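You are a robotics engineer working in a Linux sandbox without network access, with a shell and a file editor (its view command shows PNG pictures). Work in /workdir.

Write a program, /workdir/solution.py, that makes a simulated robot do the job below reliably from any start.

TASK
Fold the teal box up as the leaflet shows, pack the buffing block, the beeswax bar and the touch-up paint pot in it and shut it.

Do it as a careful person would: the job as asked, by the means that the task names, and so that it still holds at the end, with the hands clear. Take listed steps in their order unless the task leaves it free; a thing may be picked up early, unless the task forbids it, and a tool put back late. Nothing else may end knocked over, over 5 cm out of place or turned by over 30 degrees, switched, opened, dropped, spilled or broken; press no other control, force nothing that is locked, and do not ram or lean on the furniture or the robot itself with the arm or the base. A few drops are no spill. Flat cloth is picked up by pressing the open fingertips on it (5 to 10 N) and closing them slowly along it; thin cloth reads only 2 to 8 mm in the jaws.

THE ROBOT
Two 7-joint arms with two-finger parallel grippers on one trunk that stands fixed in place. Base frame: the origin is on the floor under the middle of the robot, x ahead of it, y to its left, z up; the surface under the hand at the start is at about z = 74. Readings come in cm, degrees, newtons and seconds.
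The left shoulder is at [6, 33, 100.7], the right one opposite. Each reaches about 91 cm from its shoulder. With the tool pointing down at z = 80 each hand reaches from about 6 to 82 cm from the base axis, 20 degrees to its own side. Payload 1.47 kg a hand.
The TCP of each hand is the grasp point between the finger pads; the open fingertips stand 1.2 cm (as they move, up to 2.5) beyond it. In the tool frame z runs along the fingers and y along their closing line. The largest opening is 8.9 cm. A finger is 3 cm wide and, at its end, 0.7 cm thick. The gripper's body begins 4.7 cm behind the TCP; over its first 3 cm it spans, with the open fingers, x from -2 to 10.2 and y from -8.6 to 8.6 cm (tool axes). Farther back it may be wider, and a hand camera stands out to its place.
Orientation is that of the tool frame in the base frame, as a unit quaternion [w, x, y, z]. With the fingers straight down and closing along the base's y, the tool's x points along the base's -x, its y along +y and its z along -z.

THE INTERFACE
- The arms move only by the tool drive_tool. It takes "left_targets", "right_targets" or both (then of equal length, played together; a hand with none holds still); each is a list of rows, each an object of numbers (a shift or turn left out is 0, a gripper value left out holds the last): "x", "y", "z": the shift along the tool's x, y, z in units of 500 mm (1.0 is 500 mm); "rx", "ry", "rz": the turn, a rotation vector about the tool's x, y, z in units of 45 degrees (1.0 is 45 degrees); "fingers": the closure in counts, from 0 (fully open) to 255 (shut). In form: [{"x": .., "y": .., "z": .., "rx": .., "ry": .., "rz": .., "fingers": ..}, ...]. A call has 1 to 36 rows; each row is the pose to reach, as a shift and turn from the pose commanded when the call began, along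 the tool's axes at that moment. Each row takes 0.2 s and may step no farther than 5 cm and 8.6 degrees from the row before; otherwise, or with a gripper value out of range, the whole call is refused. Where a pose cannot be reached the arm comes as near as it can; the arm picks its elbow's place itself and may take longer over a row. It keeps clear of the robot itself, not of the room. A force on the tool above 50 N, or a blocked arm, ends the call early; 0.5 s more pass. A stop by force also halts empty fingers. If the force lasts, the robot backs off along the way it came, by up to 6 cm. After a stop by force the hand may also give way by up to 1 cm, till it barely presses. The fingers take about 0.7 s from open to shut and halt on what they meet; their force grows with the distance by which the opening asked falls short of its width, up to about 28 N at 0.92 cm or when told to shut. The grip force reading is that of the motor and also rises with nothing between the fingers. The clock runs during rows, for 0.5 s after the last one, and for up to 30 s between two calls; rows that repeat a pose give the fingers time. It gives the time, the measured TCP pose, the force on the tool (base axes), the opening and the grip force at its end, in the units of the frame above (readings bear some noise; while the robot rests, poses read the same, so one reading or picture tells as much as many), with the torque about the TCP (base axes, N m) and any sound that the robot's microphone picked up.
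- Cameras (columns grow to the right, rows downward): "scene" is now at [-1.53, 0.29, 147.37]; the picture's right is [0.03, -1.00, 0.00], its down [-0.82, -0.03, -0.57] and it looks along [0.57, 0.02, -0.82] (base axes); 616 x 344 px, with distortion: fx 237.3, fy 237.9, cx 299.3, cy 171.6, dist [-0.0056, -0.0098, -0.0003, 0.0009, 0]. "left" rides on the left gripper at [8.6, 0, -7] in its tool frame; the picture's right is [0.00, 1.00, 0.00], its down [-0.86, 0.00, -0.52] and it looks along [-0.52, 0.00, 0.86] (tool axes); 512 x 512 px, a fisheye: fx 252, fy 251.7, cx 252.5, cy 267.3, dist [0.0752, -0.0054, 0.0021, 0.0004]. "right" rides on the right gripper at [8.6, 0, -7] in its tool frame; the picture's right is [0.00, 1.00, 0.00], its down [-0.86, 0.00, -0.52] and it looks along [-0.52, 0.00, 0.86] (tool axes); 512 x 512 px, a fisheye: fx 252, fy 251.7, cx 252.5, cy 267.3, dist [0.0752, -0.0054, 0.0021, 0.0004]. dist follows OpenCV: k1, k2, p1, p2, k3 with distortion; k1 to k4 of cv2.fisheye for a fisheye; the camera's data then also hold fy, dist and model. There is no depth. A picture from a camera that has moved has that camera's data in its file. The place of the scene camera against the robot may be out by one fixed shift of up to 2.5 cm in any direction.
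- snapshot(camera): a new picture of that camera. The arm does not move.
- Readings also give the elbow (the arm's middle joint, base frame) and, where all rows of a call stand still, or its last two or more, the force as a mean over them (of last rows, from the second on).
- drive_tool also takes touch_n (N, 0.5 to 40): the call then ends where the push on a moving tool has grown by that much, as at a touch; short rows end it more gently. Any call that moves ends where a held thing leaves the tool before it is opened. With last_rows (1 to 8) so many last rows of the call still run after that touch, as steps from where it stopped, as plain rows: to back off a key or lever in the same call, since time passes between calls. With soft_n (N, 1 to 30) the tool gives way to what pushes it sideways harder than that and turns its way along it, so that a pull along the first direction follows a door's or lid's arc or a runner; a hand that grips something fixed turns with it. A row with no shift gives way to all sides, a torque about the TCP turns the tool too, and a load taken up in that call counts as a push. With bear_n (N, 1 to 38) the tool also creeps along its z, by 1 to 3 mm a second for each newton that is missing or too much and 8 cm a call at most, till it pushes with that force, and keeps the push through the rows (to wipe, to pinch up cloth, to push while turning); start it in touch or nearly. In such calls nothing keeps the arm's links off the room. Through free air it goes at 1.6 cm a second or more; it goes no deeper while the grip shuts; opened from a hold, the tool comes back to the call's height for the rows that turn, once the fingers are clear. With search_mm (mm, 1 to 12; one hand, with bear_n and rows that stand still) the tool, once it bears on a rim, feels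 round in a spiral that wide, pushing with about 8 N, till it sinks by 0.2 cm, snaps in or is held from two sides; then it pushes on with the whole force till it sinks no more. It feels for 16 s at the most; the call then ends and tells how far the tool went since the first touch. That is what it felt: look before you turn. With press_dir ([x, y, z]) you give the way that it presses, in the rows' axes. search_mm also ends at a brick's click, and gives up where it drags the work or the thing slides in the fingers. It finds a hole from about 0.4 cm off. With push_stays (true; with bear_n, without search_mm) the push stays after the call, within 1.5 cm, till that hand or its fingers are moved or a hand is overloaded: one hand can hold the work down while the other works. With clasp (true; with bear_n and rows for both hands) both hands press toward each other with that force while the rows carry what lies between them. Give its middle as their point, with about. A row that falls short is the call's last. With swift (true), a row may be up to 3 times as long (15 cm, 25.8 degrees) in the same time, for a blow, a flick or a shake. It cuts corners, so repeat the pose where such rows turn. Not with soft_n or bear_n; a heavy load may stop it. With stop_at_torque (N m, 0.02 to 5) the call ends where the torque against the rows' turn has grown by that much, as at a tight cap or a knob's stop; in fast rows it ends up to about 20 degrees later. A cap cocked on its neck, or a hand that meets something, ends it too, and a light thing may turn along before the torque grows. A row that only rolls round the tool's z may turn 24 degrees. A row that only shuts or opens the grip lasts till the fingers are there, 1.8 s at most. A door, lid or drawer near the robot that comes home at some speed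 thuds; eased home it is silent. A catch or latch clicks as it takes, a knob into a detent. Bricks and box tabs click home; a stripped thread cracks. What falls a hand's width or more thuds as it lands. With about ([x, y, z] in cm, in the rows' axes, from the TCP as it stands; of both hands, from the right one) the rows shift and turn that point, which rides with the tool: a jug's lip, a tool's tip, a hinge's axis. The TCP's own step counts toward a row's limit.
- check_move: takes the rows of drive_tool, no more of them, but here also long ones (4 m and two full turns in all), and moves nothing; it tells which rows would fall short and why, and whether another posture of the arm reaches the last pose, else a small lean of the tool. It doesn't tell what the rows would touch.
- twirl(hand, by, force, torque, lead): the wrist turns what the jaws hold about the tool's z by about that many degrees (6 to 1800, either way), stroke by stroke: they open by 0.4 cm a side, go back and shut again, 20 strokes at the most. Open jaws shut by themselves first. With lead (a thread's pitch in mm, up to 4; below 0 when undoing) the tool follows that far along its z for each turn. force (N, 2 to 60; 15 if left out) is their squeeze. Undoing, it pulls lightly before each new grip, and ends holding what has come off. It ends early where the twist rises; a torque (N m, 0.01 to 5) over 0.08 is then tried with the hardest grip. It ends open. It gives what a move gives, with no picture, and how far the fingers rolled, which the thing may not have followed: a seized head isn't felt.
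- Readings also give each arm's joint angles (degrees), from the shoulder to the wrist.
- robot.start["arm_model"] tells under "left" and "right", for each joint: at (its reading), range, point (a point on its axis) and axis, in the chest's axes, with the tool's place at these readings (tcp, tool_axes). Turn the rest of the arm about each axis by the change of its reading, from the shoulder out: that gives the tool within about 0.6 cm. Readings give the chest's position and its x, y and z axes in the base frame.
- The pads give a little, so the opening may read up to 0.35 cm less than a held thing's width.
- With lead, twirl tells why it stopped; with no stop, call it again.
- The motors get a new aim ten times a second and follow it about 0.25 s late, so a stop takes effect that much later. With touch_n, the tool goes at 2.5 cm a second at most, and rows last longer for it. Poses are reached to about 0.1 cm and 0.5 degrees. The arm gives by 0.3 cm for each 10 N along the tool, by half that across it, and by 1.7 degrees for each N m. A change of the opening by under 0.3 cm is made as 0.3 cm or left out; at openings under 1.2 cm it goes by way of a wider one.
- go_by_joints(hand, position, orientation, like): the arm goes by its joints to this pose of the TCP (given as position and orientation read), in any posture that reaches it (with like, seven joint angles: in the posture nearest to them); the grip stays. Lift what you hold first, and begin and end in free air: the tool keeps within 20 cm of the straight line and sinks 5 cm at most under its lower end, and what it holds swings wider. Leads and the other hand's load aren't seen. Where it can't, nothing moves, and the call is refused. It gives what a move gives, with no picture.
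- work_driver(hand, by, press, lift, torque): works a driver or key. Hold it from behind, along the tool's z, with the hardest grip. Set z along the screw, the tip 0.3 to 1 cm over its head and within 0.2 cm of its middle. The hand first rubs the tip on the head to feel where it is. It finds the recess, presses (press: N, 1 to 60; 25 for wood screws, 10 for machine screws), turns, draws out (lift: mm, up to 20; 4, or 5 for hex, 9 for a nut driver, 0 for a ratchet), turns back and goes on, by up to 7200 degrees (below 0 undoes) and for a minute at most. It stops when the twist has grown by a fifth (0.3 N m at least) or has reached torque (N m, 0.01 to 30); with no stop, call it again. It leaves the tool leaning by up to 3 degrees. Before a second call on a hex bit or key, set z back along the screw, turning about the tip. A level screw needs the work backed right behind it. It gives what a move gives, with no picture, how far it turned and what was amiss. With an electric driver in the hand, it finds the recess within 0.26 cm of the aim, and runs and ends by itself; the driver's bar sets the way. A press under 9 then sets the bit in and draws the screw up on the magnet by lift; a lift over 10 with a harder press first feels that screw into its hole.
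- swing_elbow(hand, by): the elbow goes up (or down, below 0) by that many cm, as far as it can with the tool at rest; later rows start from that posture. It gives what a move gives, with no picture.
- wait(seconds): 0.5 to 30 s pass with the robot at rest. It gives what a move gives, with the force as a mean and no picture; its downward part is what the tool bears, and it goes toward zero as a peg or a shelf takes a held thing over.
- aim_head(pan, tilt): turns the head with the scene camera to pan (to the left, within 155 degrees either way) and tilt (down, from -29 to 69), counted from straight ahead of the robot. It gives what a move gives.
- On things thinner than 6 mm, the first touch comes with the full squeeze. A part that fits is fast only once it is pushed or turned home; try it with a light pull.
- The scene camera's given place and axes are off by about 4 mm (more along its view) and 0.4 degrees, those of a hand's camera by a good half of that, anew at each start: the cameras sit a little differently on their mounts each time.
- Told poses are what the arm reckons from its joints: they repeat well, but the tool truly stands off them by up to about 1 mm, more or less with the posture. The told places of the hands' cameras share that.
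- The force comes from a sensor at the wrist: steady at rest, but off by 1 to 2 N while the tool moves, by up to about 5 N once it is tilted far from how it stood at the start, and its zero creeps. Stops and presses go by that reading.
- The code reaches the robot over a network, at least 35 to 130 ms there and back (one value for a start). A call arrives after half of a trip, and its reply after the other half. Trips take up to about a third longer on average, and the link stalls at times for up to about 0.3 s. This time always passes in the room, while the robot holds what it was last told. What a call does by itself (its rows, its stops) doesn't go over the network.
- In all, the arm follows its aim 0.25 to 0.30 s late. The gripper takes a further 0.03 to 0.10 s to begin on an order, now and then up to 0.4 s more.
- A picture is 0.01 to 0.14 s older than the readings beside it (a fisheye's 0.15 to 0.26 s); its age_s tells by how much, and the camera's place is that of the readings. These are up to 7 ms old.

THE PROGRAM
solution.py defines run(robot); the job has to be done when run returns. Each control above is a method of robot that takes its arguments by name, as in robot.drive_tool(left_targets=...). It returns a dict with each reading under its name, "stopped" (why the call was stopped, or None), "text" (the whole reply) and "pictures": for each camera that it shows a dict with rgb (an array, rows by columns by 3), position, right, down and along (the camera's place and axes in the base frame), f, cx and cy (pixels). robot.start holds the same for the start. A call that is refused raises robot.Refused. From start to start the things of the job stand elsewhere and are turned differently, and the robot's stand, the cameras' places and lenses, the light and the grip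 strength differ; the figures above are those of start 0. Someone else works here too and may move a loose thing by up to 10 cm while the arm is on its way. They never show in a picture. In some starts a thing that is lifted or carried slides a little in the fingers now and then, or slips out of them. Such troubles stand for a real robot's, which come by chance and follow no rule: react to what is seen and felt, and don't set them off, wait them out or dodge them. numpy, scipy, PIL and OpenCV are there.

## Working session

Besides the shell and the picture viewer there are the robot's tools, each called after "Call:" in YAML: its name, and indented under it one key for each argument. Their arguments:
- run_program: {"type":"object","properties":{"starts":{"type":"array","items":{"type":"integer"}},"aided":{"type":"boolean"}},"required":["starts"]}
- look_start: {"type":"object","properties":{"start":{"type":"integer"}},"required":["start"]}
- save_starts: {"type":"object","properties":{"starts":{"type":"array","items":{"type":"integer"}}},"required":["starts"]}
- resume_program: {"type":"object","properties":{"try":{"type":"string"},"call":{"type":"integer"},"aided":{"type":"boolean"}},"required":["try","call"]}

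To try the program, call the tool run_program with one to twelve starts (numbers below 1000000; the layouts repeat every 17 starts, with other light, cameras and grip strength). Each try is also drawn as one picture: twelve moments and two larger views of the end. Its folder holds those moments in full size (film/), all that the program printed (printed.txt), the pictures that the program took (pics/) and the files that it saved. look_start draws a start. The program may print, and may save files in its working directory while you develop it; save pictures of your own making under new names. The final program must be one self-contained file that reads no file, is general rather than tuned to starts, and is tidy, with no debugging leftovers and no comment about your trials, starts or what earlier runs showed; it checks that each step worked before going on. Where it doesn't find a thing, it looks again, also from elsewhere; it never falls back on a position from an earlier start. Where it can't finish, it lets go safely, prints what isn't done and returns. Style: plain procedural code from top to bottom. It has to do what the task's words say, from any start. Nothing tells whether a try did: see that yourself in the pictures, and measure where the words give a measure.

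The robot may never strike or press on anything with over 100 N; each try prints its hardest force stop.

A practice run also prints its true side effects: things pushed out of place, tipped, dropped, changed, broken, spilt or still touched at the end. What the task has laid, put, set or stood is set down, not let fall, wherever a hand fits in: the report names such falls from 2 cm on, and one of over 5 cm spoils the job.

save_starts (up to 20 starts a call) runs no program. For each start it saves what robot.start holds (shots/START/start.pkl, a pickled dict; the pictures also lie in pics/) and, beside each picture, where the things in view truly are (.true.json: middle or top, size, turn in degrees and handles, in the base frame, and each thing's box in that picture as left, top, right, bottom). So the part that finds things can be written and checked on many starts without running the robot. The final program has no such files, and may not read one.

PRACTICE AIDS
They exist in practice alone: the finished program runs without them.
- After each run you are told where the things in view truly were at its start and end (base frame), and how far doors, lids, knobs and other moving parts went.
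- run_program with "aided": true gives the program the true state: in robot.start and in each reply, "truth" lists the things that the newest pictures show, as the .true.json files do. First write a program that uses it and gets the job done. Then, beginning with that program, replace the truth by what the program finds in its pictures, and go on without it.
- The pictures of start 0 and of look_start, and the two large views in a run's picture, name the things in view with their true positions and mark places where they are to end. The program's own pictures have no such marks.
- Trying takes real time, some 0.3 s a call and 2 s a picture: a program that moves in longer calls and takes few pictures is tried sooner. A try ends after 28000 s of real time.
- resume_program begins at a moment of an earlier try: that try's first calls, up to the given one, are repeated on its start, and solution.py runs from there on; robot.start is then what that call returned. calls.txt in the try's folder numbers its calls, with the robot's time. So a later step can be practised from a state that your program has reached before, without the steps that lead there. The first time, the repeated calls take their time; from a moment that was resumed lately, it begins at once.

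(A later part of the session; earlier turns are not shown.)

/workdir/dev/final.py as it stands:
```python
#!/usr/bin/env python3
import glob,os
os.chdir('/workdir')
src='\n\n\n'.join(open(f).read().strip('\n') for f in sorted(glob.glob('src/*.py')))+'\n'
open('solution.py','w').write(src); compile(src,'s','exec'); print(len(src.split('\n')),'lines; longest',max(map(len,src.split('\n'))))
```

```bash
cd /workdir && ls src dev && python3 dev/final.py && wc solution.py && sed -n 1,330p solution.py
```

```text
dev:
brief.py
cam.py
e.py
e_pinch.py
e_shut.py
final.py
kin.py
last.sh
lib0.py
lib1.py
mk.sh
mk2.py
mont.py
ov.py
src_072
src_084
st.py
st2.py
st3.py
sub.py
t_box.py
t_close.py
t_goods.py
t_kin.py
t_look.py
t_room.py
t_share.py
top.py
wrap.py
x_abort.py
x_pinch.py
x_rows.py
x_side.py

src:
a_head.py
b_move.py
c1_see.py
c2_goods.py
c3_look.py
d_place.py
e_fold.py
f_pack.py
g_run.py
1154 lines; longest 125
 1153  7174 53726 solution.py
"""Fold the teal mailer box, pack the three goods in it and shut it.

Lengths are in cm and angles in degrees. The box frame has its origin on the table
under the middle of the box's base, x along the front wall to the right and y toward the lid.
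"""
import re

import cv2
import numpy as np
from scipy.optimize import least_squares
from scipy.spatial.transform import Rotation

HANDS = ('left', 'right')
SIDE = {'left': -1, 'right': 1}
OTHER = {'left': 'right', 'right': 'left'}
SHOULDER = {'left': (6, 33), 'right': (6, -33)}
ELBOW_OUT = {'left': 20, 'right': 5}
CARD = 0.3
BOARD = 0.9
MIDDLE = np.array([0, 6.25, 0])

# The right half of the flat blank: parent panel, a point of the crease, the way outward, outline.
HALF_BLANK = {
    'base': (None, (0, 0), (0, 1), [(8.65, -7.4), (8.65, 7.4)]),
    'front wall': ('base', (0, -7.4), (0, -1), [(8.65, -12.2), (8.65, -7.4)]),
    'wall top': ('front wall', (0, -12.2), (0, -1), [(8.2, -12.87), (8.2, -12.2)]),
    'inner wall': ('wall top', (0, -12.87), (0, -1), [(8.2, -17.5), (8.2, -12.87)]),
    'back wall': ('base', (0, 7.4), (0, 1), [(8.65, 7.4), (8.65, 12.2)]),
    'lid': ('back wall', (0, 12.2), (0, 1), [(8.2, 12.2), (8.2, 26.05)]),
    'flap': ('lid', (0, 26.05), (0, 1), [(7.7, 26.05), (6.6, 30)]),
    '* side': ('base', (8.65, 0), (1, 0), [(8.65, -7.07), (13.45, -7.07), (13.45, 7.07), (8.65, 7.07)]),
    '* front ear': ('* side', (0, -7.07), (0, -1),
                    [(8.9, -12.95), (12.4, -12.95), (13.3, -11.5), (13.3, -7.07), (8.9, -7.07)]),
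    '* back ear': ('* side', (0, 7.07), (0, 1), [(8.9, 7.07), (13.3, 7.07), (13.3, 11), (12.4, 12.5), (8.9, 12.5)]),
    '* wing': ('lid', (8.2, 0), (1, 0),
               [(8.2, 12.45), (9, 12.8), (10.3, 13.9), (11.4, 15.3), (12.2, 16.9), (12.2, 23.7), (8.2, 25.3)]),
}

# Length, width and height of each good, and its place in the box.
GOODS = {
    'buffing block': (6.8, 4.2, 2.0, (-3.2, 2.4)),
    'beeswax bar': (7.0, 3.2, 2.0, (2.2, -2.7)),
    'touch-up paint pot': (4.2, 4.2, 2.5, (4.0, 2.6)),
}

# What the program knows: the robot's last reply, the poses commanded, the box and its creases.
now = {}


class Trouble(Exception):
    """A step did not work."""


def cos(degrees):
    return np.cos(np.radians(degrees))


def sin(degrees):
    return np.sin(np.radians(degrees))


def wrap(degrees, period=360):
    return (degrees + period / 2) % period - period / 2


def turn(vector):
    """Rotation matrix of a rotation vector in degrees."""
    return Rotation.from_rotvec(vector, degrees=True).as_matrix()


def to_base(points, place=None):
    """Points of the box frame in the base frame; place is the box's x, y and yaw."""
    x, y, yaw = now['box'] if place is None else place
    return np.asarray(points, float) @ turn([0, 0, yaw]).T + [x, y, now['table']]


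def to_box(points):
    x, y, yaw = now['box']
    return (np.asarray(points, float) - [x, y, now['table']]) @ turn([0, 0, yaw])


# ---------------------------------------------------------------- moving
# A pose is [x, y, z, heading, lean x, lean y, gap] in the base frame: the place of the TCP, the way the
# camera sticks out, how far the hand leans over from upright, and the opening of the fingers.

def attitude(pose):
    return turn([-pose[5], pose[4], 0]) @ turn([0, 0, pose[3]]) @ np.diag([1, -1, -1])


def measured(hand):
    reply = now['reply']
    rotation = Rotation.from_quat(np.roll(reply[hand + '_orientation'], -1)).as_matrix()
    up = -rotation[:, 2]
    level = np.hypot(up[0], up[1]) + 1e-9
    lean = up[:2] / level * np.degrees(np.arctan2(level, up[2]))
    ahead = turn([lean[1], -lean[0], 0]) @ rotation[:, 0]
    heading = np.degrees(np.arctan2(ahead[1], ahead[0]))
    return np.array([*reply[hand + '_position'], heading, *lean, now['pose'][hand][6]])


def finger_reach(gap):
    """How far the fingertips stand beyond the TCP."""
    return np.sqrt(30.25 - (gap / 2 - 0.8) ** 2) - 2.941


def tip(x, y, z, heading, lean=(0, 0), gap=0.0, spot=(0, 0), place=None):
    """The pose that puts the fingertips, or a spot beside their middle, on a point of the box frame."""
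    yaw = (now['box'] if place is None else place)[2]
    pose = np.array([0, 0, 0, wrap(heading + yaw), *(turn([0, 0, yaw])[:2, :2] @ lean), gap])
    pose[:3] = to_base([x, y, z], place) - attitude(pose) @ [*spot, finger_reach(gap)]
    return pose


def felt_tip(hand):
    """Where the fingertips are, in the box frame."""
    pose = measured(hand)
    return to_box(pose[:3] + attitude(pose)[:, 2] * finger_reach(opening(hand)))


def felt_force(hand):
    return np.array(now['reply'][hand + '_wrist_force']) @ turn([0, 0, now['box'][2]])


def opening(hand):
    return now['reply'][hand + '_opening']


def shifted(hand, x=0.0, y=0.0, z=0.0, gap=None):
    """The commanded pose, shifted along the box's axes."""
    pose = now['pose'][hand].copy()
    pose[:3] += turn([0, 0, now['box'][2]]) @ [x, y, z]
    pose[6] = pose[6] if gap is None else gap
    return pose


def row(start, pose):
    axes = attitude(start)
    shift = (pose[:3] - start[:3]) @ axes / 50
    twist = Rotation.from_matrix(axes.T @ attitude(pose)).as_rotvec(degrees=True) / 45
    values = [*shift, *twist, np.clip(255 * (1 - pose[6] / 8.87), 0, 255)]
    return dict(zip(('x', 'y', 'z', 'rx', 'ry', 'rz', 'fingers'), map(float, values)))


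def move(paths, step=4.0, loaded=False, **options):
    """Take one hand or both through their lists of poses, by at most step cm a row; loaded, if a good is carried.
    Tells whether they got to the end, which they do not if a touch was asked for and felt."""
    rows = {hand: [] for hand in paths}
    for poses in zip(*paths.values()):
        starts = [(rows[hand] or [now['pose'][hand]])[-1] for hand in paths]
        count = max(max(np.linalg.norm(way[:3]) / step, (abs(way[3]) + np.linalg.norm(way[4:6])) / 8, 1)
                    for way in np.subtract(poses, starts))
        for hand, start, pose in zip(paths, starts, poses):
            rows[hand] += list(np.linspace([*start[:6], pose[6]], pose, int(np.ceil(count)) + 1)[1:])
    while any(rows.values()):
        targets = {hand + '_targets': [row(now['pose'][hand], pose) for pose in rows[hand][:36]] for hand in paths}
        reply = now['reply'] = now['robot'].drive_tool(**targets, **options)
        now['clicks'] += reply['text'].count('click')
        for hand in paths:
            now['pose'][hand] = rows[hand][:36][-1]
        if 'out of reach' in reply['text']:
            now['pose'].update({hand: measured(hand) for hand in paths})
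            raise Trouble('a pose is out of reach')
        if reply['stopped']:
            intended, now['pose'] = now['pose'], {hand: measured(hand) for hand in HANDS}
            let_go = re.search(r'row (\d+).*left the tool', reply['text'])
            if let_go and loaded:
                raise Trouble('it slipped out of the fingers')
            if let_go:
                # Card slipping off the fingers stops the call and relaxes both arms, so both take up their poses again.
                rest = {hand: rows[hand][int(let_go[1]) - 1:] for hand in paths}
                count = max(map(len, rest.values()))
                return move({hand: rest.get(hand, [intended[hand]] * count) for hand in HANDS}, step, **options)
            if 'touch_n' in options:
                return False
            raise Trouble('a hand met something')
        rows = {hand: rows[hand][36:] for hand in paths}
    return True


def pause(seconds):
    now['reply'] = now['robot'].wait(seconds=seconds)


def take_posture(hand, pose, twist):
    """Go to a pose by the joints, with the elbow up, the third joint near twist and the wrist far from its limits."""
    x, y = pose[:2] - SHOULDER[hand]
    swing, beyond = SIDE[hand] * np.degrees(np.arctan2(y, x)), np.hypot(x, y) - 45
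    like = [swing - twist, 1.8 * beyond, twist, 120 - 2 * beyond, 0, 60, swing - SIDE[hand] * pose[3]]
    now['reply'] = now['robot'].go_by_joints(
        hand=hand, position=pose[:3].tolist(), like=list(map(float, like)),
        orientation=np.roll(Rotation.from_matrix(attitude(pose)).as_quat(), 1).tolist())
    now['pose'][hand] = measured(hand)


def raise_hands(height):
    """Let go of what the fingers hold, and lift the fingertips straight up to at least that height."""
    holding = [hand for hand in HANDS if opening(hand) > now['pose'][hand][6] + 0.15]
    if holding:
        move({hand: [shifted(hand, gap=min(opening(hand) + 2.5, 8.87))] * 3 for hand in holding})
    tips = {hand: to_box(pose[:3] + attitude(pose)[:, 2] * finger_reach(pose[6])) for hand, pose in now['pose'].items()}
    move({hand: [shifted(hand, z=height - tips[hand][2])] for hand in HANDS if tips[hand][2] < height - 1}, step=3)


def hold_down(hand, x, y, heading, lean, force=28):
    """Press the card onto the table with the shut fingers, braced against a push from the side they lean away from."""
    move({hand: [tip(x, y, z, heading, lean) for z in (12, 1.2)]})
    wanted = felt_force(hand) + force * np.array([*np.sign(lean) * 0.2, 1])
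    for _ in range(7):
        excess = felt_force(hand) - wanted
        if np.abs(excess).max() < 2.5:
            break
        move({hand: [shifted(hand, *excess * 0.045)]}, step=0.4)
    if excess[2] < -force / 2:
        raise Trouble('there is nothing to press on')


# ---------------------------------------------------------------- seeing

def blank_panels():
    """All panels: parent, crease point, crease axis, points round the outline and their outward normals."""
    panels = {}
    for name, (parent, crease, outward, outline) in HALF_BLANK.items():
        for hand in HANDS if '*' in name else ['right']:
            mirror = np.array([SIDE[hand], 1, 0])
            corners = np.array([(x, y, 0) for x, y in outline])
            if '*' not in name:
                corners = np.vstack([corners, corners[::-1] * [-1, 1, 0]])
            points, normals = [], []
            for a, b in zip(corners, np.roll(corners, -1, axis=0)):
                length = np.linalg.norm(b - a)
                for k, share in enumerate(np.linspace(0, 1, int(length / 0.8) + 2, endpoint=False)):
                    points.append(a + share * (b - a))
                    normals.append(np.cross(b - a, [0, 0, 1]) / length * (k > 0))
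            panels[name.replace('*', hand)] = (
                parent and parent.replace('*', hand), np.array([*crease, 0]) * mirror,
                np.cross(np.array([*outward, 0]) * mirror, [0, 0, 1]), points * mirror, normals * mirror)
    return panels


PANELS = blank_panels()


def folded_panels(place, folds):
    """Each panel's rotation and shift from the flat blank into the base frame."""
    frames = {None: (turn([0, 0, place[2]]), to_base([0, 0, CARD / 2], place))}
    for name, (parent, crease, axis, _, _) in PANELS.items():
        rotation, shift = frames[parent]
        if folds[name]:
            bend = turn(axis * folds[name])
            rotation, shift = rotation @ bend, shift + rotation @ (crease - bend @ crease)
        frames[name] = rotation, shift
    return frames


def make_view(hand, picture):
    """A hand camera's picture, balanced on the gripper's white body, with its teal and its wood marked."""
    rgb = cv2.GaussianBlur(picture['rgb'].astype(np.float32), (0, 0), 0.8)
    white = np.median(rgb[-45:-15, 190:320].reshape(-1, 3), axis=0)
    rgb *= white.mean() / white
    cyan = (rgb[..., 1] + rgb[..., 2]) / 2 - rgb[..., 0]
    hue = cyan / (rgb.sum(axis=2) + 30)
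    return dict(picture, hand=hand, rgb=rgb, cyan=cyan, teal=hue > 0.08, wood=hue < -0.04)


def camera(view, mounts=None):
    """The camera's place and its axes (as columns), corrected for how it sits on its mount."""
    mount = (mounts or now['mounts'])[view['hand']]
    axes = np.column_stack([view['right'], view['down'], view['along']])
    return view['position'] + axes @ mount[:3], axes @ turn(mount[3:])


def project(view, points, mounts=None):
    place, axes = camera(view, mounts)
    seen = (points - place) @ axes
    radius = np.hypot(seen[..., 0], seen[..., 1]) + 1e-9
    angle = np.arctan2(radius, seen[..., 2])
    angle *= np.polyval([*view['dist'][3::-1], 1], angle ** 2)
    return seen[..., :2] * (angle / radius)[..., None] * [view['f'], view['fy']] + [view['cx'], view['cy']]


def sample(image, pixels):
    pixels = pixels.astype(np.float32)
    return cv2.remap(image.astype(np.float32), pixels[..., 0], pixels[..., 1], cv2.INTER_LINEAR)


def faces(view, frames):
    """The outline of the face that each panel shows to the camera."""
    outlines = []
    for name, panel in PANELS.items():
        rotation, shift = frames[name]
        facing = np.sign((view['position'] - shift) @ rotation[:, 2])
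        outlines.append((panel[3] + [0, 0, facing * CARD / 2]) @ rotation.T + shift)
    return outlines


def silhouette(view, frames):
    mask = np.zeros(view['teal'].shape, np.uint8)
    outlines = faces(view, frames)
    pixels = np.round(project(view, np.vstack(outlines)) * 8).astype(np.int32)
    for polygon in np.split(pixels, np.cumsum([len(outline) for outline in outlines])[:-1]):
        cv2.fillPoly(mask, [polygon], 1, shift=3)
    return mask > 0


def agreement(views, place, folds):
    """Teal pixels less wood pixels that the box would cover."""
    frames = folded_panels(place, folds)
    masks = [silhouette(view, frames) for view in views]
    return sum(np.count_nonzero(mask & view['teal']) - np.count_nonzero(mask & view['wood'])
               for mask, view in zip(masks, views))


def climb(views, place):
    """Shift and turn the box from a rough place until it covers the most teal."""
    best = agreement(views, place, now['folds'])
    for step in (3, 1.5, 0.7):
        moved = True
        while moved:
            moved = False
            for change in np.vstack([np.diag([1, 1, 4]), np.diag([-1, -1, -4])]) * step:
                score = agreement(views, place + change, now['folds'])
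                if score > best:
                    best, place, moved = score, place + change, True
    return best, place


def table_map(view, image, height=0.0):
    """An image laid onto a level plane, in half-centimetre cells, and the cells' x and y."""
    x, y = np.meshgrid(np.arange(10, 100, 0.5), np.arange(-50, 70, 0.5), indexing='ij')
    return sample(image, project(view, np.dstack([x, y, np.full_like(x, now['table'] + height)]))), x, y
```

```bash
cd /workdir && sed -n 330,740p solution.py
```

```text
    return sample(image, project(view, np.dstack([x, y, np.full_like(x, now['table'] + height)]))), x, y


def search_box(views):
    """Find the box anywhere on the table, starting from the largest teal patch."""
    teal = False
    for view in views:
        seen, x, y = table_map(view, view['teal'])
        teal = teal | (seen > 0.5)
    count, labels, stats, _ = cv2.connectedComponentsWithStats(teal.astype(np.uint8))
    if count < 2 or stats[1:, cv2.CC_STAT_AREA].max() < 500:
        raise Trouble('the box is not in view')
    patch = labels == 1 + stats[1:, cv2.CC_STAT_AREA].argmax()
    places = [np.array([x[patch].mean() + 5 * sin(yaw), y[patch].mean() - 5 * cos(yaw), yaw])
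              for yaw in range(-180, 180, 20)]
    places.sort(key=lambda place: -agreement(views, place, now['folds']))
    now['box'] = max((climb(views, place) for place in places[:5]), key=lambda found: found[0])[1]


def match_edges(view, reach):
    """For the model's silhouette points: which lie near a teal-to-wood edge, that edge's pixels and normals,
    and the share of the points in sight that found one."""
    frames = folded_panels(now['box'], now['folds'])
    points = np.vstack(faces(view, frames))
    outward = np.vstack([panel[4] @ frames[name][0].T for name, panel in PANELS.items()])
    along = np.vstack([np.cross([0, 0, 1], panel[4]) @ frames[name][0].T for name, panel in PANELS.items()])
    pixels = project(view, points)
    normals = (project(view, points + 0.1 * along) - pixels)[:, ::-1] * [1, -1]
    normals *= np.sign(np.sum(normals * (project(view, points + 0.1 * outward) - pixels), axis=1))[:, None]
    normals /= np.linalg.norm(normals, axis=1)[:, None] + 1e-9
    offsets = np.arange(-reach - 3, reach + 3.1, 0.5)
    lines = pixels[:, None] + normals[:, None] * offsets[:, None]
    covered, teal, wood, cyan = (sample(image, lines) for image in
                                 (silhouette(view, frames), view['teal'], view['wood'], view['cyan']))
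    middle = len(offsets) // 2
    on_rim = (covered[:, middle + 5:middle + 14].max(axis=1) < 0.5) & (covered[:, middle - 5] > 0.5)
    step = (cyan[:, 3:-9] - cyan[:, 9:-3]) * (teal[:, :-12] > 0.5) * (wood[:, 12:] > 0.5)
    weight = np.maximum(step - 0.7 * step.max(axis=1)[:, None], 0) * (
        np.abs(np.arange(step.shape[1]) - step.argmax(axis=1)[:, None]) < 5)
    found = on_rim & (step.max(axis=1) > 0)
    in_sight = on_rim & ((wood[:, middle - 5] > 0.5) | (teal[:, middle + 11] > 0.5) | found)
    offset = (weight[found] @ offsets[6:-6]) / weight[found].sum(axis=1)
    return found, pixels[found] + normals[found] * offset[:, None], normals[found], in_sight


def fit_box(views, loose=(), mounts=False):
    """Fit the box's place, the loose creases and, if asked, the cameras' mounts to the edges seen.
    Gives the share of the outline in sight that fits."""
    first = np.concatenate([now['box'], [now['folds'][name] for name in loose],
                            *(now['mounts'][hand] for hand in HANDS if mounts)])
    spread = np.array([2, 2, 8] + [2] * len(loose) + [0.05, 0.05, 0.05, 0.06, 0.06, 0.06] * 2 * mounts)
    bounds = np.array([8, 8, 30] + [10] * len(loose) + [1.2] * 12 * mounts)

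    def unpack(values):
        return (values[:3], dict(now['folds'], **dict(zip(loose, values[3:]))),
                dict(zip(HANDS, values[-12:].reshape(2, 6))) if mounts else now['mounts'])

    def errors(values):
        place, folds, mounted = unpack(values)
        frames = folded_panels(place, folds)
        return np.concatenate([(values - first) / spread * 0.5] + [
            np.sum((project(view, np.vstack(faces(view, frames))[found], mounted) - pixels) * normals, axis=1)
            for view, (found, pixels, normals, _) in zip(views, matches)])

    values, old_mounts = first, now['mounts']
    for reach in (14, 8, 4, 4):
        matches = [match_edges(view, reach) for view in views]
        values = least_squares(errors, values, bounds=(first - bounds, first + bounds), loss='soft_l1',
                               f_scale=reach / 6, x_scale=spread, max_nfev=8).x
        now['box'], now['folds'], now['mounts'] = unpack(values)
    fitting = np.count_nonzero(np.abs(errors(values)[len(values):]) < 2.5)
    share = fitting / max(sum(match[3].sum() for match in matches), 40)
    if share < 0.8:
        now['mounts'] = old_mounts
    return share


def good_score(view, name, centre, size, cell, angles, height):
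    """The best place for a good's top within size cm of centre: score, x, y and the way of its long side.
    The score is how much brighter than its surroundings the top is, all round."""
    length, width, _, _ = GOODS[name]
    span = np.arange(-size - 5, size + 5, cell)
    x, y = np.meshgrid(centre[0] + span, centre[1] + span, indexing='ij')
    pixels = project(view, np.dstack([x, y, np.full_like(x, now['table'] + height)]))
    rgb = sample(view['rgb'], pixels)
    light = np.log(rgb[..., 0] + rgb[..., 1] + 20)
    yellow = (rgb[..., 0] - rgb[..., 2]) / (rgb.sum(axis=2) + 20)
    allowed = (np.hypot(x - centre[0], y - centre[1]) < size) & (pixels[..., 1] < 400)
    reach = np.arange(-int(5 / cell), int(5 / cell) + 1) * cell
    kx, ky = np.meshgrid(reach, reach, indexing='ij')
    best = (-1, 0, 0, 0)
    for angle in angles if length > width else [0]:
        u, v = kx * cos(angle) + ky * sin(angle), ky * cos(angle) - kx * sin(angle)
        if length > width:
            sides = [(s * u - length / 2, abs(v) < width / 2 - 0.2) for s in (-1, 1)]
            sides += [(s * v - width / 2, abs(u) < length / 2 - 0.2) for s in (-1, 1)]
        else:
            sides = [(np.hypot(u, v) - width / 2, part) for part in (u > abs(v), -u > abs(v), v > abs(u), -v > abs(u))]
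        contrasts = []
        for outside, part in sides:
            inner, outer = (np.maximum(0.25 - abs(outside + shift), 0) * part for shift in (0.25, -0.25))
            contrasts.append(cv2.filter2D(light, -1, inner / inner.sum() - outer / outer.sum()))
        core = (abs(u) < length / 2 - 0.7) & (abs(v) < width / 2 - 0.7)
        is_white = cv2.filter2D(yellow, -1, core / core.sum()) < 0.065
        score = (0.7 * np.min(contrasts, axis=0) + 0.3 * np.mean(contrasts, axis=0))
        score *= allowed & (is_white != (name == 'buffing block'))
        k = score.argmax()
        best = max(best, (score.flat[k], x.flat[k], y.flat[k], angle))
    return best


def spot_goods(view, centre, size, support):
    """The x, y and angle of each good that lies within size cm of centre, on a support of about that height."""
    candidates = []
    for name, (_, _, height, _) in GOODS.items():
        _, x, y, angle = good_score(view, name, centre, size + 3, 0.25, range(0, 180, 8), support + height)
        candidates.append((*good_score(view, name, (x, y), 1, 0.1, angle + np.arange(-8, 9, 1.5), support + height), name))
    found = {}
    for score, x, y, angle, name in sorted(candidates, reverse=True):
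        if score > 0.22 and all(np.hypot(x - other[0], y - other[1]) > 2.8 for other in found.values()):
            found[name] = np.array([x, y, angle])
    return {name: place for name, place in found.items() if np.linalg.norm(place[:2] - centre) < size}


def take_view(hand):
    return make_view(hand, now['robot'].snapshot(camera=hand)['pictures'][hand])


def views_from(poses):
    """Take a picture from each pose. An elbow that has drifted is put back, so that the arms do not meet."""
    move({hand: [pose] for hand, pose in poses.items()})
    for hand, pose in poses.items():
        if abs(now['reply'][hand + '_joint angles'][2] - ELBOW_OUT[hand]) > 20:
            take_posture(hand, pose, ELBOW_OUT[hand])
    pause(0.5)
    return [take_view(hand) for hand in poses]


def box_points():
    frames = folded_panels(now['box'], now['folds'])
    return np.vstack([panel[3] @ frames[name][0].T + frames[name][1] for name, panel in PANELS.items()])


def beside_box(shift, height):
    """Poses left and right of the box from which both cameras see all of it."""
    low, high = box_points().min(axis=0), box_points().max(axis=0)
    place = [*(low + high)[:2] / 2, -90]
    across = min((high[1] - low[1]) / 2, 15)
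    return {hand: tip(across * SIDE[hand], shift, height, 90 - 90 * SIDE[hand], (12 * SIDE[hand], 0), place=place)
            for hand in HANDS}


def over_table(x):
    """Poses from which both cameras see the whole table."""
    z = now['table'] + 34
    return {'left': np.array([x, 26, z, 90, 0, 14, 0]), 'right': np.array([x, -16, z, -90, 0, -10, 0])}


def scan_creases(views, names):
    """Set each of these creases to the angle at which the box covers the most teal and the least wood."""
    for name in names:
        angles = np.arange(-18, 121, 6)
        scores = [agreement(views, now['box'], dict(now['folds'], **{name: angle})) for angle in angles]
        now['folds'][name] = angles[np.argmax(scores - 2 * np.abs(angles - now['folds'][name]))]


def find_flat_blank(x, mounts=False):
    """Look at the table from above, from several places if need be, until the flat blank is found."""
    raise_hands(12)
    for ahead in (0, 8, -4):
        views = views_from(over_table(x + ahead))
        try:
            search_box(views)
        except Trouble:
            continue
        if fit_box(views, mounts=mounts) > 0.7:
            return views
    raise Trouble('the flat box is not to be seen')


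def look(unknown=(), loose=(), guesses=({},), ahead=0):
    """Measure the box's place and the angles of some creases: unknown ones, and loose ones known roughly.
    Each guess is a set of angles that the creases may have come to."""
    height = max(box_points()[:, 2].max() - now['table'] + 4, 15)
    raise_hands(height - 1)
    guesses = [dict(now['folds'], **guess) for guess in guesses]
    for attempt, (shift, rise) in enumerate(((0, 0), (-6, 8), (4, 14))):
        views = views_from(beside_box(ahead + shift, height + rise))
        fits = []
        for guess in guesses:
            now['folds'] = dict(guess)
            if attempt:
                search_box(views)
            fits.append((*climb(views, now['box']), now['folds']))
        _, now['box'], now['folds'] = max(fits, key=lambda fit: fit[0])
        for _ in range(2):
            now['box'] = climb(views, now['box'])[1]
            scan_creases(views, [*unknown, *loose] if attempt else unknown)
            share = fit_box(views, [*unknown, *loose])
        if share > 0.7:
            return views
    raise Trouble('the box does not look as it should')


def calibrate():
    """Find how the hand cameras sit on their mounts, from more views of the flat blank with the wrists turned."""
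    x, y, _ = to_base(MIDDLE)
    place = [np.clip(x - 1, 45, 50), np.clip(y, 11, 22), -90]
    views = []
    for out, heading, lean in (13, -90, 12), (12, 0, 10), (16, 90, 25):
        views += views_from({hand: tip(out * SIDE[hand], 0, 16, 90 + heading * SIDE[hand], (lean * SIDE[hand], 0),
                                       place=place) for hand in HANDS})
    fit_box(views, mounts=True)


# ---------------------------------------------------------------- laying the blank straight

WORK_YAW = -82


def measure_room(views):
    """Find the table's front edge, the foot of the leaflet, and how far the goods and their board reach left."""
    table, paper = False, False
    for view in views:
        bright = view['rgb'].mean(axis=2)
        white = ~view['wood'] & ~view['teal'] & (bright > 0.85 * np.median(bright[view['wood']]))
        blank = silhouette(view, folded_panels(now['box'], now['folds'])).astype(np.uint8)
        white &= cv2.dilate(blank, np.ones((11, 11), np.uint8)) == 0
        white[420:] = False
        seen, x, y = table_map(view, view['wood'] | view['teal'])
        table, paper = table | (seen > 0.5), paper | (table_map(view, white)[0] > 0.5)
    now['edge'] = x[np.argmax(table[:, (y[0] > -25) & (y[0] < 55)].mean(axis=1) > 0.7), 0]
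    paper = (paper & (x > now['edge'] + 40) & (y > -30)).astype(np.uint8)
    paper = cv2.morphologyEx(paper, cv2.MORPH_CLOSE, np.ones((5, 5), np.uint8))
    count, labels, stats, _ = cv2.connectedComponentsWithStats(paper)
    sheets = [k for k in range(1, count) if stats[k, cv2.CC_STAT_AREA] > 300]
    now['far'] = x[np.isin(labels, sheets)].min() if sheets else now['edge'] + 52
    now['right'] = max(now['goods'][name][1] for name in GOODS) + 8


def free_place(yaw):
    """Where the blank, turned so, lies clear of the leaflet and leaves a finger's room beside the board."""
    outline = (np.vstack([panel[3] for panel in PANELS.values()]) - MIDDLE) @ turn([0, 0, yaw]).T
    middle = [max(min(max(now['edge'] + 21, 49), now['far'] - 2.5 - outline[:, 0].max()), 45.5),
              max(17, now['right'] + 4.5 - outline[:, 1].min()), 0]
    return np.array([*(middle - turn([0, 0, yaw]) @ MIDDLE)[:2], yaw])


def feel_table():
    """Touch the blank's base to make sure of the table's height."""
    move({'left': [tip(0, 0, 12, 90 - now['box'][2]), tip(0, 0, 2, 90 - now['box'][2])]})
    if move({'left': [shifted('left', z=-4)]}, step=0.3, touch_n=3):
        raise Trouble('the table is not where it should be')
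    error = felt_tip('left')[2] - CARD
    if abs(error) > 0.25:
        now['table'] += error


def drag_blank(way):
    """Slide the blank with a light press on its base. The fingers slip a little, so they start early and go farther."""
    def finger(along, z):
        return tip(0, 0, z, 90, place=[*(now['box'][:2] + along * way), 0])
    move({'left': [finger(-0.15, z) for z in (12, 1)]})
    move({'left': [finger(-0.15, -0.08)]}, step=0.5)
    move({'left': [finger(1.15, -0.08)]}, step=1.2, touch_n=20)


def turn_blank():
    """Hold the blank lightly between two fingers on opposite edges and carry it toward its working place.
    If the right hand would have to stretch, it takes its edge a little nearer to the robot."""
    start, wanted = now['box'], wrap(WORK_YAW - now['box'][2])
    choices = [(abs(np.clip(slant + wanted, -50, 50) - slant), way, slant)
               for way in (0, 90, 180, 270) for slant in [wrap(start[2] + way + 90)] if abs(slant) <= 52]
    _, way, slant = max(choices)
    total = np.clip(slant + wanted, -50, 50) - slant
    half, middle = (23.75, MIDDLE) if way % 180 else (13.45, [0, 2, 0])
    away = start - free_place(start[2])

    def finger(hand, share, clearance, z, aside=0.0):
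        place = free_place(start[2] + share * total) + away * max(1 - 2 * share, 0)
        x, y, _ = middle + turn([0, 0, way]) @ [SIDE[hand] * (half + 1.45 + clearance), -aside * (hand == 'right'), 0]
        return tip(x, y, z, way + 90 + 90 * SIDE[hand], place=place)
    farthest = max(np.linalg.norm(finger('right', share, 1, 0)[:2] - SHOULDER['right']) for share in (0, 1))
    aside = np.clip(farthest - 66, 0, 4.5)
    move({hand: [finger(hand, 0, 1, z, aside) for z in (12, 1)] for hand in HANDS})
    move({hand: [finger(hand, 0, clearance, 0.02, aside) for clearance in (1, -0.22)] for hand in HANDS}, step=0.4)
    arcs = {hand: [finger(hand, share, -0.22, 0.02, aside) for share in np.linspace(0.1, 1, 19)] for hand in HANDS}
    if move(arcs, step=1.5, touch_n=15):
        move({hand: [finger(hand, 1, 1, z, aside) for z in (0.02, 12)] for hand in HANDS}, step=2)


def lay_blank_straight():
    """Bring the blank, with its lid away from the robot, to where both hands can work on it."""
    for _ in range(20):
        way = (free_place(now['box'][2]) - now['box'])[:2]
        if abs(wrap(WORK_YAW - now['box'][2])) < 5 and np.abs(way).max() < 1.5 and way[0] < 0.8:
            return
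        try:
            if way[0] < -1.5 or way[1] > 1.5:
                drag_blank(np.array([min(way[0], 0), max(way[1], -0.5 * way[0], 0)]))
            else:
                turn_blank()
        except Trouble as trouble:
            print('moving the blank:', trouble)
        find_flat_blank(52)
    raise Trouble('the blank could not be laid straight')


# ---------------------------------------------------------------- folding

# Panels that are lifted by their edge: the hand that does it, a point of the crease, the way outward,
# the width, how hard the edge is squeezed, and the place and lean of the hand that holds the card down.
EDGES = {
    'left side': ('left', (-8.65, 0), 180, 4.8, 0.5, (4, 0), (12, 0)),
    'right side': ('right', (8.65, 0), 0, 4.8, 0.5, (-4, 0), (-12, 0)),
    'front wall': ('right', (4.7, -7.4), 270, 10.3, 0.35, (0, 4.2), (0, 15)),
    'left wing': ('left', (-8.2, 20.3), 180, 4.0, 0.65, (4, 20.3), (12, 0)),
    'right wing': ('right', (8.2, 20.3), 0, 4.0, 0.65, (-4, 20.3), (-12, 0)),
    'flap': ('left', (0, 26.05), 90, 3.95, 0.8, (0, 16), (0, -22)),
}


def hold_beside(name):
    hand, _, way, _, _, spot, lean = EDGES[name]
    heading = {0: 180, 90: 0, 180: 0, 270: 90}[way]
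    hold_down(OTHER[hand], *spot, heading, lean)


def at_crease(name, out, z):
    """The pose that puts the foot of the fingers' flat side so far out from a panel's crease, at height z."""
    _, (x, y), way, *_ = EDGES[name]
    return tip(x + (out + 1.45) * cos(way), y + (out + 1.45) * sin(way), z, 90 if way == 270 else way)


def lift_edge(name, top):
    """Press the fingers' flat side against a panel's edge, so that it sticks there, and swing it up."""
    hand, _, _, width, squeeze, *_ = EDGES[name]
    move({hand: [at_crease(name, width + 1, z) for z in (12, 2, 0.5, -0.15, -0.15)]})
    move({hand: [at_crease(name, width - 1.5 * squeeze, -0.15)]}, step=0.2)
    angles = np.array([5, 15, 25, 35, 45, top])
    radii = width - squeeze * np.array([1.85, 2.15, 2.15, 1.95, 1.45, 0.95])
    move({hand: [at_crease(name, r * cos(angle), r * sin(angle)) for r, angle in zip(radii, angles)]}, step=0.35)


def overfold(name, top, seconds):
    """Get a finger behind a panel and bend it well past where it is to stay, since card springs back by half."""
    hand, _, _, width, *_ = EDGES[name]
    radius = 0.7 * width

    def on_face(angle):
        return at_crease(name, radius * cos(angle) + 0.15 * sin(angle), 0.1 + radius * sin(angle) - 0.15 * cos(angle))
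    hold_beside(name)
    if now['folds'][name] < 25:
        lift_edge(name, 62)
    move({hand: [at_crease(name, width + 0.7, z) for z in (12, 0.7)]})
    move({hand: [at_crease(name, width * cos(angle), width * sin(angle) - 1.4) for angle in (30, 45, 60)]}, step=0.7)
    angles = np.linspace(75, top, 8)
    move({hand: [on_face(angle) for angle in [*angles, top, top]]}, step=0.6)
    pause(seconds)
    move({hand: [on_face(angle) for angle in angles[::-1]] + [at_crease(name, width, 3)]}, step=1.5)


def crease(name, top, seconds, rest):
    """Fold a panel until it stays at about the rest angle by itself."""
    ears = [ear for ear, panel in PANELS.items() if panel[0] == name]
    for _ in range(5):
        try:
            overfold(name, top, seconds)
            now['folds'].update({ear: -22 for ear in ears}, **{name: rest})
        except Trouble as trouble:
            print(f'folding the {name}:', trouble)
        look([name], ears)
        if now['folds'][name] > rest - 15:
            return
    raise Trouble(f'the {name} does not stay folded')


def fold_ear(hand, end, top):
    """Sweep the front (-1) or back (1) ear of that hand's side into the box, round its crease."""
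    def on_ear(angle, z=1.35, clearance=0.0):
        behind = 1.45 * abs(cos(angle)) + 0.7 * abs(sin(angle)) + 0.15 + clearance
        return tip(SIDE[hand] * (8.65 - 3.6 * sin(angle) + behind * cos(angle)),
                   end * (7.07 + 3.6 * cos(angle) + behind * sin(angle)), z, 90 - 90 * SIDE[hand])
    move({hand: [on_ear(-30, 8, 1), on_ear(-30, 1.35, 1)]})
    move({hand: [on_ear(angle) for angle in [*np.linspace(-30, top, 14), top, top]]}, step=1)
    move({hand: [on_ear(angle) for angle in np.linspace(top, 55, 8)] + [on_ear(55, 8)]}, step=2)


def fold_ears(hand):
    """Fold both ears of one side in, and push that side upright again."""
    side, ears = f'{hand} side', {-1: f'{hand} front ear', 1: f'{hand} back ear'}
    for _ in range(4):
        try:
            hold_beside(side)
            for end, ear in ears.items():
                if now['folds'][ear] < 55:
                    fold_ear(hand, end, 174 if end < 0 else 180)
                    now['folds'][ear] = 90
            move({hand: [at_crease(side, out, z) for out, z in ((2.4, 8), (2.4, 2.5), (0, 2.5), (0, 2.5), (2.4, 2.5))]})
        except Trouble as trouble:
            print(f'folding the {hand} ears:', trouble)
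        look(ears.values(), [side], ahead=-6)
        if min(now['folds'][ear] for ear in ears.values()) >= 55:
            return
    raise Trouble(f'the {hand} ears do not stay folded')


def raise_front():
    for _ in range(8):
        try:
            hold_beside('front wall')
```

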